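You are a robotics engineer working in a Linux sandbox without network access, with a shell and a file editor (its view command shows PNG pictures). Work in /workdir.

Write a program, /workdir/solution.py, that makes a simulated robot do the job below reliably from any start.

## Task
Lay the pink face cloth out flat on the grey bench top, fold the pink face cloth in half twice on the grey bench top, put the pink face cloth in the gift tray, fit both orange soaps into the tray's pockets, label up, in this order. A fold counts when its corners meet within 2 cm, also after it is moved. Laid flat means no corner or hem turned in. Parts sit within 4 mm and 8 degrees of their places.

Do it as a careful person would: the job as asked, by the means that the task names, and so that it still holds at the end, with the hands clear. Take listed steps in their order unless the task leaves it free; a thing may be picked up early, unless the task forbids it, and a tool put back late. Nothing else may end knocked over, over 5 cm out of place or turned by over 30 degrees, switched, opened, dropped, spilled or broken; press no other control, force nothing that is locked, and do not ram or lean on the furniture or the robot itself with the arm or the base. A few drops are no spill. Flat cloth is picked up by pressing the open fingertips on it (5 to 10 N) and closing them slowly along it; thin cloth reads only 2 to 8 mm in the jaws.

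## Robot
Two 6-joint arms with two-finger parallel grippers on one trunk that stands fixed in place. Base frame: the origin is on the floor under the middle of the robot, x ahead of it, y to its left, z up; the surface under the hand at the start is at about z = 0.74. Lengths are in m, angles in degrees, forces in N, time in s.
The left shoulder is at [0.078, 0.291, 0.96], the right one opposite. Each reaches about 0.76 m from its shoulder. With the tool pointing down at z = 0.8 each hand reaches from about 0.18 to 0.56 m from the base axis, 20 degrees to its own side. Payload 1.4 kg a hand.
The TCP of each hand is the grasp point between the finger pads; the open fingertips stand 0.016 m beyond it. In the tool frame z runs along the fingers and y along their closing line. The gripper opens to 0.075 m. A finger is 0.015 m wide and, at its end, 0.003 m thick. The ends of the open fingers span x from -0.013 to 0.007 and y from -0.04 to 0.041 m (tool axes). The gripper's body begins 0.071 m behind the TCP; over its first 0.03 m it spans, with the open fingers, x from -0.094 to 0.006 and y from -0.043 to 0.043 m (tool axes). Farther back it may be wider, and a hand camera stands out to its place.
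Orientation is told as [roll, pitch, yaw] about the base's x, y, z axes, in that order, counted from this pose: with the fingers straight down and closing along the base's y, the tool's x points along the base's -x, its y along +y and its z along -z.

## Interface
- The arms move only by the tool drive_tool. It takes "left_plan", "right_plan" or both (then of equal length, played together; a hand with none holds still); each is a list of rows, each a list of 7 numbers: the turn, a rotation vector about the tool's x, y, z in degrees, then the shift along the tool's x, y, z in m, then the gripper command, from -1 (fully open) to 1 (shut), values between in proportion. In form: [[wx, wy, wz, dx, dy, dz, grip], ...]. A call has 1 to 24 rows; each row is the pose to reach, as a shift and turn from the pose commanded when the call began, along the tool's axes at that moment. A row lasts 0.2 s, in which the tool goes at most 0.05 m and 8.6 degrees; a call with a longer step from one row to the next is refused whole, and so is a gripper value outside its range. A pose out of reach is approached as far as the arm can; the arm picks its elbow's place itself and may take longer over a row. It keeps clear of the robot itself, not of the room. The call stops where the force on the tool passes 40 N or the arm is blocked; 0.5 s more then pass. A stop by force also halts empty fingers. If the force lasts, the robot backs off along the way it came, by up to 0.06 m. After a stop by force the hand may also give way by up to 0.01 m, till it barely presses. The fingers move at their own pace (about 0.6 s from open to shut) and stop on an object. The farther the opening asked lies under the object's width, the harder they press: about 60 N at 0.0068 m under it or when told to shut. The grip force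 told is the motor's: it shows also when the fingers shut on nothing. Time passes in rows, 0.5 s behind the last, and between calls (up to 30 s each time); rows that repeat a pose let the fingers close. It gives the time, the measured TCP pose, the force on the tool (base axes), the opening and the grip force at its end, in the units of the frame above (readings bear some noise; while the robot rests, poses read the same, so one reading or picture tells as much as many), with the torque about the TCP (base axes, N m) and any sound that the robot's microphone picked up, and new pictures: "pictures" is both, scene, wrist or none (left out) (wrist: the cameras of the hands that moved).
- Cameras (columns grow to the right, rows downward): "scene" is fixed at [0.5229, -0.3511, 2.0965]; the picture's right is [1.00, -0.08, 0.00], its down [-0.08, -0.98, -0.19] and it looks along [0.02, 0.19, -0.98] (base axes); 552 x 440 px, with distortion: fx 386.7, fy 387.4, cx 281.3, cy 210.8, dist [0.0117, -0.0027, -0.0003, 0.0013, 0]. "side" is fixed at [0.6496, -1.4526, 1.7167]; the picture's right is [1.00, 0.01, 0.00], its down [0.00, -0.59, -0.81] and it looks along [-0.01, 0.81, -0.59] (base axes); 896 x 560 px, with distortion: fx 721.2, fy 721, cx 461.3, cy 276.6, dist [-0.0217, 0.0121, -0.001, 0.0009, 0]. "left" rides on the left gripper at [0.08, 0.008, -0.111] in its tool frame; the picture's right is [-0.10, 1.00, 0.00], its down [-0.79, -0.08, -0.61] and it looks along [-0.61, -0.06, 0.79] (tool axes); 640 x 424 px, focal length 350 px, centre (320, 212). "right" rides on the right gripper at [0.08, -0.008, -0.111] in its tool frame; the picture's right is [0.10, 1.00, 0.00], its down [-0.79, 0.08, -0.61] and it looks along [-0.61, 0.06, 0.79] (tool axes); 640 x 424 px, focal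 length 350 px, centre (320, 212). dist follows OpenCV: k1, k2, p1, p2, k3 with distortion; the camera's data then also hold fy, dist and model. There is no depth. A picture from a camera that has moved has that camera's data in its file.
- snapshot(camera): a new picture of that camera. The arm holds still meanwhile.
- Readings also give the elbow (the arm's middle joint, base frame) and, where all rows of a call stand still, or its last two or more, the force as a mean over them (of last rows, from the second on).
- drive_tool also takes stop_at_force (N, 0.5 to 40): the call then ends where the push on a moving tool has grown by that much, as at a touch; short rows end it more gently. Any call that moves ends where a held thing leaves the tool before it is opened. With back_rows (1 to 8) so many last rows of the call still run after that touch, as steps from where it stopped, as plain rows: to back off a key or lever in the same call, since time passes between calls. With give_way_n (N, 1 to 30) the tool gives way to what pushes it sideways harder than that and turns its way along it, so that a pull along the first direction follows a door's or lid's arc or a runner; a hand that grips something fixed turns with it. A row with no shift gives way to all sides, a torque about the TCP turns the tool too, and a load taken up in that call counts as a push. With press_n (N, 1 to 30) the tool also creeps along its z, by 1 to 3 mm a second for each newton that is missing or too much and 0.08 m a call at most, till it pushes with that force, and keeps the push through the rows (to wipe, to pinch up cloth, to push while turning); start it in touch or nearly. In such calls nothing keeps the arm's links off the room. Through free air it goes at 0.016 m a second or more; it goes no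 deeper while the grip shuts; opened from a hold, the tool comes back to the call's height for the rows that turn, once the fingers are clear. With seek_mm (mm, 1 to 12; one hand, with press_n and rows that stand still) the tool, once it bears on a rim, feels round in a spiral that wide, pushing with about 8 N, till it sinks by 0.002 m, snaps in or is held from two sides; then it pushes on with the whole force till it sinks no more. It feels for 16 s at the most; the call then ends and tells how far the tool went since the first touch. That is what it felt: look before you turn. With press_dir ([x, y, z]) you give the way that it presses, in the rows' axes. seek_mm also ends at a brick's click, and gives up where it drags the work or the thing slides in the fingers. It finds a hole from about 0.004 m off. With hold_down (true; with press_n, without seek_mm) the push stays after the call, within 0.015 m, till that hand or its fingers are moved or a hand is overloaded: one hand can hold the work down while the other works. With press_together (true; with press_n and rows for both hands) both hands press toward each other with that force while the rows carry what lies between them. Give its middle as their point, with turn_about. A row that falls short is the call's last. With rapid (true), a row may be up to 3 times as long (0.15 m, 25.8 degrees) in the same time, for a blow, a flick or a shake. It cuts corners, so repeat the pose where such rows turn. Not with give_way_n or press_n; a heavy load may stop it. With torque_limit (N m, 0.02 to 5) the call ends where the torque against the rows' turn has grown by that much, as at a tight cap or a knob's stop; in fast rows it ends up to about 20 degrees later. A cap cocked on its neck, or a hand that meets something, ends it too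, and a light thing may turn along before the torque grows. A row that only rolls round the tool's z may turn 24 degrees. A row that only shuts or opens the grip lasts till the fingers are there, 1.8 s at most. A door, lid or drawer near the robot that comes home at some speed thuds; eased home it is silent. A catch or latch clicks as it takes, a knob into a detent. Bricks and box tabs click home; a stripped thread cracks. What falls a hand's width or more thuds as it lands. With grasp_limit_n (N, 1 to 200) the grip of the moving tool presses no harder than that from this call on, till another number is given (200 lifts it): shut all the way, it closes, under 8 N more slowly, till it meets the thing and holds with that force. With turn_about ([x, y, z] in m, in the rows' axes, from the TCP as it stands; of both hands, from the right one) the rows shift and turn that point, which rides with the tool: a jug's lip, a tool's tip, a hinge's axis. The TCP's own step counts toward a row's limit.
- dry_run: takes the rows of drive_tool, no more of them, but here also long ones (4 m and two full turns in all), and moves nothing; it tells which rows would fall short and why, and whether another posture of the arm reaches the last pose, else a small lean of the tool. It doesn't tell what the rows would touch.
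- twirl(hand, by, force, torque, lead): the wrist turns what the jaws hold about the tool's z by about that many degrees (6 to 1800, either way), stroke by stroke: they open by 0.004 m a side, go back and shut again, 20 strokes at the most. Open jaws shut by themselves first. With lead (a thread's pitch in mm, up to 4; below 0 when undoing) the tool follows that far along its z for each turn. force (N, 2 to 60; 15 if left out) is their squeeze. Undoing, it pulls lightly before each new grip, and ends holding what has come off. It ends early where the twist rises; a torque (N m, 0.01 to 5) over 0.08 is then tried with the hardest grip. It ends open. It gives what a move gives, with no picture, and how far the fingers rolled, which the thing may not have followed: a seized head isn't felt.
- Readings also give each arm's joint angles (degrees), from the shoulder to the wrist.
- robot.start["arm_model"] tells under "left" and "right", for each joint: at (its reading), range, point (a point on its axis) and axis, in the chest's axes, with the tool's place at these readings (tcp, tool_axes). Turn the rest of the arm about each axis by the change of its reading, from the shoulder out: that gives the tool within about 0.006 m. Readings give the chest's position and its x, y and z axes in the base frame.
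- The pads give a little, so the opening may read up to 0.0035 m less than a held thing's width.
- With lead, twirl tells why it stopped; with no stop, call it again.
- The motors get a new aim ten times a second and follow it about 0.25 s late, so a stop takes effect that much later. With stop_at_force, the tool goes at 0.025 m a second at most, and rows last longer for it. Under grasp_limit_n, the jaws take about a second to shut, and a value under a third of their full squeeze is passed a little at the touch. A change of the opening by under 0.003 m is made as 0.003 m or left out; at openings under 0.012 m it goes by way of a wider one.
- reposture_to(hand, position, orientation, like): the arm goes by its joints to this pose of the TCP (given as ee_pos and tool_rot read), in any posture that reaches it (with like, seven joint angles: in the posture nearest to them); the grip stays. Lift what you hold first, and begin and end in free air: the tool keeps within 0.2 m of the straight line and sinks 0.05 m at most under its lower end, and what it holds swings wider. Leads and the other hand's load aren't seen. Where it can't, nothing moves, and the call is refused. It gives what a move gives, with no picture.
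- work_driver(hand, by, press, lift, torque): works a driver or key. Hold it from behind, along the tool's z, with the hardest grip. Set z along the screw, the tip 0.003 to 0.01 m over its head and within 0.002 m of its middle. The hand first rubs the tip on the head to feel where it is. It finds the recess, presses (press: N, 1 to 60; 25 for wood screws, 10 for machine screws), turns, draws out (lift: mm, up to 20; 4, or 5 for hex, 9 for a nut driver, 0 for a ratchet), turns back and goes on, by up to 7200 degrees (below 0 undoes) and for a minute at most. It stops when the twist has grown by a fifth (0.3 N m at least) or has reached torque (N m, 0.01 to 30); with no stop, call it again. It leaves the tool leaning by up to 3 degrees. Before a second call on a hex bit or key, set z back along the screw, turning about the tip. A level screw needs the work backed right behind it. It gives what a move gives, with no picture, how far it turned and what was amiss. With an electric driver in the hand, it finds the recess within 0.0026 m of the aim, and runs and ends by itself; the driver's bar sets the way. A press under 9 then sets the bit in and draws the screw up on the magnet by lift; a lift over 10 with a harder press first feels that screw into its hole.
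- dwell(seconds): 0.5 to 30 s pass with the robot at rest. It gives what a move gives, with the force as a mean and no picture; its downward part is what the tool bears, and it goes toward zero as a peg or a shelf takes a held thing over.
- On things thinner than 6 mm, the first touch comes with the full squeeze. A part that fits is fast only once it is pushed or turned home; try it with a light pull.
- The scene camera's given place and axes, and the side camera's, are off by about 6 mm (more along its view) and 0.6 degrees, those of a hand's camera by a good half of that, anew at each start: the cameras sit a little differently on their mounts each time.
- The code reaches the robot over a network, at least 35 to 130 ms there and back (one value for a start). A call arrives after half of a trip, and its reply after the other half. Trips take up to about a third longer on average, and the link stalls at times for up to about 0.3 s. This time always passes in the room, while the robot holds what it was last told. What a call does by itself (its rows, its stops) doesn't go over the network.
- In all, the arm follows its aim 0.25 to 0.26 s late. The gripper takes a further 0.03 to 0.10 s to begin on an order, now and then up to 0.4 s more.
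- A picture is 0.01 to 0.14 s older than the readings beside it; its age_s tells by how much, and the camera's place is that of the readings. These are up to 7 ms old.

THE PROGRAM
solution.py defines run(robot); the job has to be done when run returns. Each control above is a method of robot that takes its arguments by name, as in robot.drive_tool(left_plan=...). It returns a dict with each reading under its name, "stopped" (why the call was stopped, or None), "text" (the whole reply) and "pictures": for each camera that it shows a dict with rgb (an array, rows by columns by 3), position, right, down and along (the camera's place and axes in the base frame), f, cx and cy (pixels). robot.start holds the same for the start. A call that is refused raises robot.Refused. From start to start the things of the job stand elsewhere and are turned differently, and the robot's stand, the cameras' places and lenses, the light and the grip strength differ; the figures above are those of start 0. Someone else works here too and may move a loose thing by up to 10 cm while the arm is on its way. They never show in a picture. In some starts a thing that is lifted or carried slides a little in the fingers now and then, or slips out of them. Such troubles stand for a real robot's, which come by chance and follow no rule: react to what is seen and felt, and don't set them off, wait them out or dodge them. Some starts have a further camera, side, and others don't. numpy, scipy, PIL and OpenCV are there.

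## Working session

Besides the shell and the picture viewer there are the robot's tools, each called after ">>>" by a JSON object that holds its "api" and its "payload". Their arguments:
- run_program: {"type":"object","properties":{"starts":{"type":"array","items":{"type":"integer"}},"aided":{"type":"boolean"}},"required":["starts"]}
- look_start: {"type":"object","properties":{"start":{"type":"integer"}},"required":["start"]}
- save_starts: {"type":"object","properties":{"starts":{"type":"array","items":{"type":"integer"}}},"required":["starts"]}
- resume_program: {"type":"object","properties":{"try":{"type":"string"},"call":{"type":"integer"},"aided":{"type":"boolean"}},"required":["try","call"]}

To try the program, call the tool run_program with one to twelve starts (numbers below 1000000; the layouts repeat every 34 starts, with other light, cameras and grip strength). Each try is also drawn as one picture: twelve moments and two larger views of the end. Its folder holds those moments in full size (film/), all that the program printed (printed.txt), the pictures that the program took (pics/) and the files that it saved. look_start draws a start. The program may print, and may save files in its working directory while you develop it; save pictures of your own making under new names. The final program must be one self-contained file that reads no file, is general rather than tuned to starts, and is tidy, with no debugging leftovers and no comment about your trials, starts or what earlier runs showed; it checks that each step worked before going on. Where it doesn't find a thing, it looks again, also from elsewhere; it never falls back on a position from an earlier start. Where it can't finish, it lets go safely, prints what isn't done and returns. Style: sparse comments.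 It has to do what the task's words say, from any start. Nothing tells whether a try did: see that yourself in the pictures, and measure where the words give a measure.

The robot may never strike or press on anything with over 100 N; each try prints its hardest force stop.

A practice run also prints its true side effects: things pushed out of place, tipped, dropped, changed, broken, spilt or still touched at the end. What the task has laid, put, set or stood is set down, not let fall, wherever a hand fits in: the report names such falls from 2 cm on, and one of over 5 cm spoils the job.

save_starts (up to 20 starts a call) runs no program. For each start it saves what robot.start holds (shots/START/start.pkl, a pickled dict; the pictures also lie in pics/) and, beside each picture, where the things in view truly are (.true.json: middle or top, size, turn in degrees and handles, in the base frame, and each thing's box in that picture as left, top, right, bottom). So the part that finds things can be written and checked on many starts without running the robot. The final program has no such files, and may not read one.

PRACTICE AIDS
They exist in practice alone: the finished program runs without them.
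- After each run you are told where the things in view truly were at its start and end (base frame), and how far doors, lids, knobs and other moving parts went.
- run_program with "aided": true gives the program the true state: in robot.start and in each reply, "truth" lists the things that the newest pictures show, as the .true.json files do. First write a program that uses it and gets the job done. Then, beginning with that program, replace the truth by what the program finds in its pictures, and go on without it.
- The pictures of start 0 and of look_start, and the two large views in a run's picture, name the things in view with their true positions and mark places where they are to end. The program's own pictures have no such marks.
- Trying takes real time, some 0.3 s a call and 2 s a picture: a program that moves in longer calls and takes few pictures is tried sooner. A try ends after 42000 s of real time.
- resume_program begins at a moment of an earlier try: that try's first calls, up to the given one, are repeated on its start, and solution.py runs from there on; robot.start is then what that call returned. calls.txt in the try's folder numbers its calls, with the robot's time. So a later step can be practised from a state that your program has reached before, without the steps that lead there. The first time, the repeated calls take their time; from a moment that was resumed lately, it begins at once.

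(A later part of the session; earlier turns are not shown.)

>>> {"api": "run_program", "payload": {"starts": [68,69,71,75,77,80,82,83,84,92,94,99], "aided": true}}

```text
start 68: the program ran to its end; ended at 332 s after 250 calls; force stops 1, the hardest at 40 N; side effects: none; picture: runs/045_start68/film.png
truly, at the start (base frame, m): pink face cloth middle [0.621, 0.231, 0.757], its own corners [[0.614, 0.257, 0.742], [0.493, 0.219, 0.745], [0.547, 0.137, 0.75], [0.703, 0.165, 0.743]], 41% lying open; grey bench top top [0.595, -0.13, 0.74], turned -90.0 degrees; gift tray top [0.549, -0.199, 0.745], turned 151.0 degrees; wooden gift tray middle [0.521, -0.184, 0.756], turned 151.0 degrees; lemongrass guest soap middle [0.281, -0.236, 0.754], turned -98.0 degrees; lemongrass guest soap middle [0.269, -0.313, 0.754], turned -98.0 degrees; white soap tray middle [0.275, -0.274, 0.744], turned -98.0 degrees
truly, at the end (base frame, m): pink face cloth middle [0.564, -0.211, 0.761], its own corners [[0.588, -0.283, 0.764], [0.58, -0.294, 0.755], [0.567, -0.295, 0.748], [0.569, -0.282, 0.748]], 24% lying open; grey bench top top [0.595, -0.13, 0.74], turned -90.0 degrees; gift tray top [0.548, -0.199, 0.745], turned 151.0 degrees; wooden gift tray middle [0.521, -0.184, 0.756], turned 151.0 degrees; lemongrass guest soap middle [0.412, -0.176, 0.771], turned -119.0 degrees; lemongrass guest soap middle [0.456, -0.096, 0.771], turned -119.0 degrees; white soap tray middle [0.275, -0.274, 0.744], turned -98.0 degrees

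start 69: the program ran to its end; ended at 410 s after 286 calls; force stops 0; side effects: none; picture: runs/045_start69/film.png
truly, at the start (base frame, m): pink face cloth middle [0.524, 0.221, 0.757], its own corners [[0.512, 0.242, 0.743], [0.402, 0.179, 0.75], [0.48, 0.116, 0.748], [0.617, 0.178, 0.743]], 40% lying open; grey bench top top [0.545, -0.18, 0.74], turned -90.0 degrees; gift tray top [0.403, -0.285, 0.745], turned -84.0 degrees; wooden gift tray middle [0.406, -0.315, 0.756], turned -84.0 degrees; lemongrass guest soap middle [0.24, -0.281, 0.754], turned -90.0 degrees; lemongrass guest soap middle [0.24, -0.359, 0.754], turned -90.0 degrees; white soap tray middle [0.24, -0.32, 0.744], turned -90.0 degrees
truly, at the end (base frame, m): pink face cloth middle [0.42, -0.28, 0.759], its own corners [[0.483, -0.33, 0.767], [0.478, -0.346, 0.762], [0.482, -0.341, 0.753], [0.483, -0.335, 0.748]], 26% lying open; grey bench top top [0.545, -0.18, 0.74], turned -90.0 degrees; gift tray top [0.403, -0.284, 0.745], turned -84.0 degrees; wooden gift tray middle [0.407, -0.315, 0.756], turned -84.0 degrees; lemongrass guest soap middle [0.373, -0.42, 0.771], turned -174.0 degrees; lemongrass guest soap middle [0.464, -0.41, 0.771], turned -174.0 degrees; white soap tray middle [0.24, -0.32, 0.744], turned -90.0 degrees

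start 71: the program ran to its end; ended at 441 s after 323 calls; force stops 0; side effects: none; picture: runs/045_start71/film.png
truly, at the start (base frame, m): pink face cloth middle [0.609, 0.209, 0.757], its own corners [[0.583, 0.229, 0.743], [0.484, 0.196, 0.745], [0.522, 0.184, 0.76], [0.68, 0.132, 0.744]], 36% lying open; grey bench top top [0.545, -0.18, 0.74], turned -90.0 degrees; gift tray top [0.497, -0.19, 0.745], turned -136.0 degrees; wooden gift tray middle [0.475, -0.211, 0.756], turned -136.0 degrees; lemongrass guest soap middle [0.235, -0.256, 0.754], turned -84.0 degrees; lemongrass guest soap middle [0.244, -0.333, 0.754], turned -84.0 degrees; white soap tray middle [0.24, -0.295, 0.744], turned -84.0 degrees
truly, at the end (base frame, m): pink face cloth middle [0.329, 0.218, 0.754], its own corners [[0.333, 0.17, 0.757], [0.331, 0.221, 0.752], [0.394, 0.165, 0.743], [0.402, 0.317, 0.743]], 34% lying open; grey bench top top [0.545, -0.18, 0.74], turned -90.0 degrees; gift tray top [0.497, -0.19, 0.745], turned -136.0 degrees; wooden gift tray middle [0.475, -0.211, 0.756], turned -136.0 degrees; lemongrass guest soap middle [0.235, -0.256, 0.754], turned -84.0 degrees; lemongrass guest soap middle [0.244, -0.333, 0.754], turned -84.0 degrees; white soap tray middle [0.24, -0.295, 0.744], turned -84.0 degrees

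start 75: the program ran to its end; ended at 285 s after 198 calls; force stops 0; side effects: none; picture: runs/045_start75/film.png
truly, at the start (base frame, m): pink face cloth middle [0.592, 0.236, 0.757], its own corners [[0.582, 0.262, 0.743], [0.467, 0.206, 0.746], [0.527, 0.141, 0.753], [0.682, 0.185, 0.743]], 40% lying open; grey bench top top [0.545, -0.13, 0.74], turned -90.0 degrees; gift tray top [0.512, -0.282, 0.745], turned -116.0 degrees; wooden gift tray middle [0.499, -0.31, 0.756], turned -116.0 degrees; lemongrass guest soap middle [0.248, -0.222, 0.754], turned -95.0 degrees; lemongrass guest soap middle [0.241, -0.3, 0.754], turned -95.0 degrees; white soap tray middle [0.244, -0.261, 0.744], turned -95.0 degrees
truly, at the end (base frame, m): pink face cloth middle [0.532, -0.289, 0.761], its own corners [[0.539, -0.369, 0.774], [0.543, -0.38, 0.755], [0.545, -0.364, 0.75], [0.541, -0.353, 0.748]], 26% lying open; grey bench top top [0.545, -0.13, 0.74], turned -90.0 degrees; gift tray top [0.511, -0.282, 0.745], turned -116.0 degrees; wooden gift tray middle [0.498, -0.31, 0.756], turned -116.0 degrees; lemongrass guest soap middle [0.495, -0.421, 0.771], turned 154.0 degrees; lemongrass guest soap middle [0.413, -0.381, 0.771], turned 154.0 degrees; white soap tray middle [0.244, -0.261, 0.744], turned -95.0 degrees

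start 77: the program ran to its end; ended at 481 s after 340 calls; force stops 0; side effects: none; picture: runs/045_start77/film.png
truly, at the start (base frame, m): pink face cloth middle [0.584, 0.406, 0.758], its own corners [[0.58, 0.432, 0.743], [0.454, 0.407, 0.745], [0.494, 0.385, 0.762], [0.651, 0.328, 0.743]], 37% lying open; grey bench top top [0.595, -0.03, 0.74], turned -90.0 degrees; gift tray top [0.553, -0.059, 0.745], turned -146.0 degrees; wooden gift tray middle [0.527, -0.076, 0.756], turned -146.0 degrees; lemongrass guest soap middle [0.293, -0.106, 0.754], turned -103.0 degrees; lemongrass guest soap middle [0.276, -0.182, 0.754], turned -103.0 degrees; white soap tray middle [0.285, -0.144, 0.744], turned -103.0 degrees
truly, at the end (base frame, m): pink face cloth middle [0.578, -0.066, 0.759], its own corners [[0.551, -0.149, 0.759], [0.549, -0.152, 0.748], [0.563, -0.136, 0.751], [0.59, -0.148, 0.773]], 28% lying open; grey bench top top [0.595, -0.03, 0.74], turned -90.0 degrees; gift tray top [0.553, -0.059, 0.745], turned -146.0 degrees; wooden gift tray middle [0.527, -0.076, 0.756], turned -146.0 degrees; lemongrass guest soap middle [0.419, -0.094, 0.771], turned -56.0 degrees; lemongrass guest soap middle [0.47, -0.171, 0.771], turned 124.0 degrees; white soap tray middle [0.285, -0.144, 0.744], turned -103.0 degrees

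start 80: the program ran to its end; ended at 315 s after 221 calls; force stops 0; side effects: none; picture: runs/045_start80/film.png
truly, at the start (base frame, m): pink face cloth middle [0.587, 0.335, 0.757], its own corners [[0.568, 0.352, 0.743], [0.461, 0.325, 0.745], [0.501, 0.308, 0.765], [0.659, 0.257, 0.744]], 37% lying open; grey bench top top [0.545, -0.08, 0.74], turned -90.0 degrees; gift tray top [0.424, -0.212, 0.745], turned -77.0 degrees; wooden gift tray middle [0.431, -0.242, 0.756], turned -77.0 degrees; lemongrass guest soap middle [0.242, -0.154, 0.754], turned -98.0 degrees; lemongrass guest soap middle [0.231, -0.231, 0.754], turned -98.0 degrees; white soap tray middle [0.236, -0.192, 0.744], turned -98.0 degrees
truly, at the end (base frame, m): pink face cloth middle [0.448, -0.2, 0.762], its own corners [[0.519, -0.238, 0.764], [0.52, -0.249, 0.754], [0.502, -0.252, 0.75], [0.498, -0.241, 0.752]], 24% lying open; grey bench top top [0.545, -0.08, 0.74], turned -90.0 degrees; gift tray top [0.424, -0.212, 0.745], turned -77.0 degrees; wooden gift tray middle [0.431, -0.242, 0.756], turned -77.0 degrees; lemongrass guest soap middle [0.408, -0.351, 0.771], turned -167.0 degrees; lemongrass guest soap middle [0.498, -0.329, 0.771], turned -167.0 degrees; white soap tray middle [0.236, -0.192, 0.744], turned -98.0 degrees

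start 82: the program ran to its end; ended at 282 s after 216 calls; force stops 0; side effects: none; picture: runs/045_start82/film.png
truly, at the start (base frame, m): pink face cloth middle [0.64, 0.214, 0.755], its own corners [[0.641, 0.245, 0.742], [0.519, 0.257, 0.746], [0.534, 0.127, 0.743], [0.698, 0.119, 0.743]], 48% lying open; grey bench top top [0.645, -0.23, 0.74], turned -90.0 degrees; gift tray top [0.6, -0.412, 0.745], turned 135.0 degrees; wooden gift tray middle [0.578, -0.39, 0.756], turned 135.0 degrees; lemongrass guest soap middle [0.33, -0.295, 0.754], turned -91.0 degrees; lemongrass guest soap middle [0.328, -0.373, 0.754], turned -91.0 degrees; white soap tray middle [0.329, -0.334, 0.744], turned -91.0 degrees
truly, at the end (base frame, m): pink face cloth middle [0.61, -0.423, 0.761], its own corners [[0.593, -0.506, 0.775], [0.596, -0.513, 0.763], [0.606, -0.501, 0.748], [0.601, -0.489, 0.748]], 25% lying open; grey bench top top [0.645, -0.23, 0.74], turned -90.0 degrees; gift tray top [0.6, -0.412, 0.745], turned 135.0 degrees; wooden gift tray middle [0.578, -0.39, 0.756], turned 135.0 degrees; lemongrass guest soap middle [0.474, -0.353, 0.771], turned -134.0 degrees; lemongrass guest soap middle [0.539, -0.286, 0.771], turned -135.0 degrees; white soap tray middle [0.329, -0.334, 0.744], turned -91.0 degrees

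start 83: the program ran to its end; ended at 435 s after 312 calls; force stops 0; side effects: none; picture: runs/045_start83/film.png
truly, at the start (base frame, m): pink face cloth middle [0.577, 0.357, 0.756], its own corners [[0.576, 0.386, 0.742], [0.455, 0.392, 0.747], [0.476, 0.28, 0.743], [0.635, 0.267, 0.743]], 45% lying open; grey bench top top [0.545, -0.08, 0.74], turned -90.0 degrees; gift tray top [0.455, -0.114, 0.745], turned -107.0 degrees; wooden gift tray middle [0.446, -0.144, 0.756], turned -107.0 degrees; lemongrass guest soap middle [0.247, -0.171, 0.754], turned -91.0 degrees; lemongrass guest soap middle [0.246, -0.249, 0.754], turned -91.0 degrees; white soap tray middle [0.247, -0.21, 0.744], turned -91.0 degrees
truly, at the end (base frame, m): pink face cloth middle [0.473, -0.1, 0.764], its own corners [[0.501, -0.175, 0.777], [0.483, -0.181, 0.764], [0.492, -0.178, 0.748], [0.485, -0.162, 0.75]], 23% lying open; grey bench top top [0.545, -0.08, 0.74], turned -90.0 degrees; gift tray top [0.455, -0.113, 0.745], turned -107.0 degrees; wooden gift tray middle [0.446, -0.143, 0.756], turned -107.0 degrees; lemongrass guest soap middle [0.373, -0.226, 0.771], turned 163.0 degrees; lemongrass guest soap middle [0.461, -0.253, 0.771], turned 163.0 degrees; white soap tray middle [0.247, -0.209, 0.744], turned -91.0 degrees

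start 84: the program ran to its end; ended at 291 s after 221 calls; force stops 0; side effects: none; picture: runs/045_start84/film.png
truly, at the start (base frame, m): pink face cloth middle [0.574, 0.228, 0.759], its own corners [[0.565, 0.249, 0.743], [0.452, 0.186, 0.745], [0.502, 0.161, 0.762], [0.665, 0.179, 0.744]], 36% lying open; grey bench top top [0.595, -0.23, 0.74], turned -90.0 degrees; gift tray top [0.531, -0.44, 0.745], turned -158.0 degrees; wooden gift tray middle [0.502, -0.452, 0.756], turned -158.0 degrees; lemongrass guest soap middle [0.29, -0.331, 0.754], turned -90.0 degrees; lemongrass guest soap middle [0.29, -0.409, 0.754], turned -90.0 degrees; white soap tray middle [0.29, -0.37, 0.744], turned -90.0 degrees
truly, at the end (base frame, m): pink face cloth middle [0.545, -0.455, 0.761], its own corners [[0.517, -0.532, 0.764], [0.503, -0.533, 0.755], [0.519, -0.525, 0.748], [0.509, -0.515, 0.748]], 26% lying open; grey bench top top [0.595, -0.23, 0.74], turned -90.0 degrees; gift tray top [0.531, -0.441, 0.745], turned -158.0 degrees; wooden gift tray middle [0.502, -0.452, 0.756], turned -158.0 degrees; lemongrass guest soap middle [0.426, -0.533, 0.771], turned -68.0 degrees; lemongrass guest soap middle [0.392, -0.447, 0.771], turned -68.0 degrees; white soap tray middle [0.29, -0.37, 0.744], turned -90.0 degrees

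start 92: the program ran to its end; ended at 364 s after 258 calls; force stops 0; side effects: none; picture: runs/045_start92/film.png
truly, at the start (base frame, m): pink face cloth middle [0.573, 0.309, 0.758], its own corners [[0.562, 0.331, 0.743], [0.447, 0.269, 0.745], [0.499, 0.247, 0.765], [0.663, 0.266, 0.744]], 37% lying open; grey bench top top [0.545, -0.08, 0.74], turned -90.0 degrees; gift tray top [0.516, -0.122, 0.745], turned -164.0 degrees; wooden gift tray middle [0.487, -0.131, 0.756], turned -164.0 degrees; lemongrass guest soap middle [0.232, -0.165, 0.754], turned -91.0 degrees; lemongrass guest soap middle [0.231, -0.243, 0.754], turned -91.0 degrees; white soap tray middle [0.232, -0.204, 0.744], turned -91.0 degrees
truly, at the end (base frame, m): pink face cloth middle [0.537, -0.114, 0.763], its own corners [[0.615, -0.143, 0.754], [0.59, -0.149, 0.749], [0.591, -0.157, 0.758], [0.605, -0.163, 0.758]], 25% lying open; grey bench top top [0.545, -0.08, 0.74], turned -90.0 degrees; gift tray top [0.516, -0.123, 0.745], turned -164.0 degrees; wooden gift tray middle [0.486, -0.131, 0.756], turned -164.0 degrees; lemongrass guest soap middle [0.378, -0.115, 0.771], turned -74.0 degrees; lemongrass guest soap middle [0.403, -0.202, 0.771], turned -74.0 degrees; white soap tray middle [0.232, -0.204, 0.744], turned -91.0 degrees
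A step was cut short: the right hand cannot reach [0.72, 0.09]

start 94: the program ran to its end; ended at 359 s after 245 calls; force stops 1, the hardest at 40 N; side effects: none; picture: runs/045_start94/film.png
truly, at the start (base frame, m): pink face cloth middle [0.571, 0.231, 0.758], its own corners [[0.551, 0.254, 0.743], [0.446, 0.227, 0.745], [0.48, 0.222, 0.762], [0.642, 0.149, 0.743]], 35% lying open; grey bench top top [0.545, -0.18, 0.74], turned -90.0 degrees; gift tray top [0.415, -0.39, 0.745], turned 76.0 degrees; wooden gift tray middle [0.422, -0.36, 0.756], turned 76.0 degrees; lemongrass guest soap middle [0.237, -0.279, 0.754], turned -95.0 degrees; lemongrass guest soap middle [0.231, -0.356, 0.754], turned -95.0 degrees; white soap tray middle [0.234, -0.317, 0.744], turned -95.0 degrees
truly, at the end (base frame, m): pink face cloth middle [0.439, -0.403, 0.762], its own corners [[0.479, -0.481, 0.755], [0.487, -0.466, 0.764], [0.466, -0.452, 0.752], [0.475, -0.474, 0.748]], 25% lying open; grey bench top top [0.545, -0.18, 0.74], turned -90.0 degrees; gift tray top [0.415, -0.39, 0.745], turned 76.0 degrees; wooden gift tray middle [0.423, -0.36, 0.756], turned 76.0 degrees; lemongrass guest soap middle [0.493, -0.275, 0.771], turned -14.0 degrees; lemongrass guest soap middle [0.403, -0.252, 0.771], turned -14.0 degrees; white soap tray middle [0.234, -0.317, 0.744], turned -95.0 degrees

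start 99: the program ran to its end; ended at 453 s after 308 calls; force stops 0; side effects: none; picture: runs/045_start99/film.png
truly, at the start (base frame, m): pink face cloth middle [0.588, 0.396, 0.757], its own corners [[0.589, 0.424, 0.743], [0.459, 0.419, 0.745], [0.492, 0.345, 0.756], [0.653, 0.316, 0.743]], 40% lying open; grey bench top top [0.545, -0.03, 0.74], turned -90.0 degrees; gift tray top [0.466, -0.113, 0.745], turned -106.0 degrees; wooden gift tray middle [0.458, -0.142, 0.756], turned -106.0 degrees; lemongrass guest soap middle [0.251, -0.133, 0.754], turned -98.0 degrees; lemongrass guest soap middle [0.24, -0.21, 0.754], turned -98.0 degrees; white soap tray middle [0.246, -0.171, 0.744], turned -98.0 degrees
truly, at the end (base frame, m): pink face cloth middle [0.539, -0.049, 0.779], its own corners [[0.537, -0.088, 0.767], [0.559, -0.102, 0.786], [0.564, -0.124, 0.776], [0.602, -0.101, 0.777]], 22% lying open; grey bench top top [0.545, -0.03, 0.74], turned -90.0 degrees; gift tray top [0.466, -0.112, 0.745], turned -106.0 degrees; wooden gift tray middle [0.458, -0.142, 0.756], turned -106.0 degrees; lemongrass guest soap middle [0.251, -0.133, 0.754], turned -98.0 degrees; lemongrass guest soap middle [0.24, -0.21, 0.754], turned -98.0 degrees; white soap tray middle [0.246, -0.171, 0.744], turned -98.0 degrees
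A step was cut short: the right hand cannot reach [0.54, 0.21]
A step was cut short: the right hand cannot reach [0.53, 0.22]
A step was cut short: the right hand cannot reach [0.54, 0.20]
A step was cut short: the right hand cannot reach [0.52, 0.22]
A step was cut short: the right hand cannot reach [0.53, 0.20]
A step was cut short: the right hand cannot reach [0.53, 0.22]
```

```bash
cd /workdir; ls; ls runs | tail -15; cat sm2.sh; wc -l src/*.py
```

```text
__pycache__
al.py
an.py
an2.py
an3.py
an4.py
an5.py
an6.py
an7.py
an8.py
an9.py
bt.py
cd.py
cr.py
cs.py
e1.py
e2.py
e3.py
e4.py
e5.py
e6.py
ex.py
f1.py
f1v.py
f2.py
f3.py
fake.py
fm.py
geo.py
h2.py
jv.py
keys.py
kin.py
lib0.py
lib1.py
log.txt
mk.sh
mm.py
mont.py
ov.py
pics
pk.py
pv.py
r1.py
r2.py
r3.py
r4.py
r5.py
r6.py
r7.py
runs
seg.sh
shots
shots.json
sm.sh
sm2.sh
solution.py
src
start0
strip.py
sv.py
t1.py
t10.py
t11.py
t12.py
t2.py
t3.py
t4.py
t5.py
t6.py
t7.py
t8.py
t9.py
t_scene.py
t_tips.py
tl.py
tr.sh
v
vv.py
vw.py
vw2.py
wv.py
044_start5
044_start53
044_start63
045_start68
045_start69
045_start71
045_start75
045_start77
045_start80
045_start82
045_start83
045_start84
045_start92
045_start94
045_start99
r=$1; shift
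for n in "$@"; do echo == $n $(grep -h "^LOOK\|^PULL\|^LAY\|^NOTE doubled\|^FOLD" runs/${r}_start$n/log.txt | sed 's/LOOK t=\([0-9]*\).*area=\([0-9.]*\).*/\2/; s/PULL.*/P/; s/LAY \(.\).*/L\1/; s/NOTE doubled/d/; s/FOLD/F/' | tr '\n' ' '); grep -h "^ST \(fold\|stow\|held$X\)\|^STOW\|^BED\|  |\|None\|Failed\|^NOTE [tc]\|^SLIDE\|pinch .* r .*w=0.0\(0[7-9]\|1\)" runs/${r}_start$n/log.txt | sed 's/np.float64//g; s/p=.*rot=/rot=/; s/ A \[[^]]*\]//; s/ D \[[^]]*\]//; s/, /,/g; s/ area.*overhang//; s/tray \[.*//' | tr -d "'" | cut -c1-${W:-120}; done
   204 src/a_base.py
   250 src/b_vision.py
   256 src/c_rig.py
   197 src/d_things.py
   669 src/e_cloth.py
   200 src/f_soap.py
    17 src/g_run.py
    21 src/x10.py
     6 src/x11.py
    38 src/x12.py
    30 src/x13.py
    16 src/x14.py
    34 src/x15.py
    30 src/x16.py
     7 src/x17.py
    14 src/x18.py
    35 src/x19.py
    50 src/x20.py
    33 src/x21.py
    39 src/x22.py
    55 src/x23.py
    22 src/x24.py
    54 src/x25.py
    67 src/x26.py
    56 src/x27.py
    20 src/x28.py
    20 src/x29.py
   105 src/x30.py
     7 src/x31.py
    21 src/x9.py
    94 src/z_dev.py
  2667 total
```

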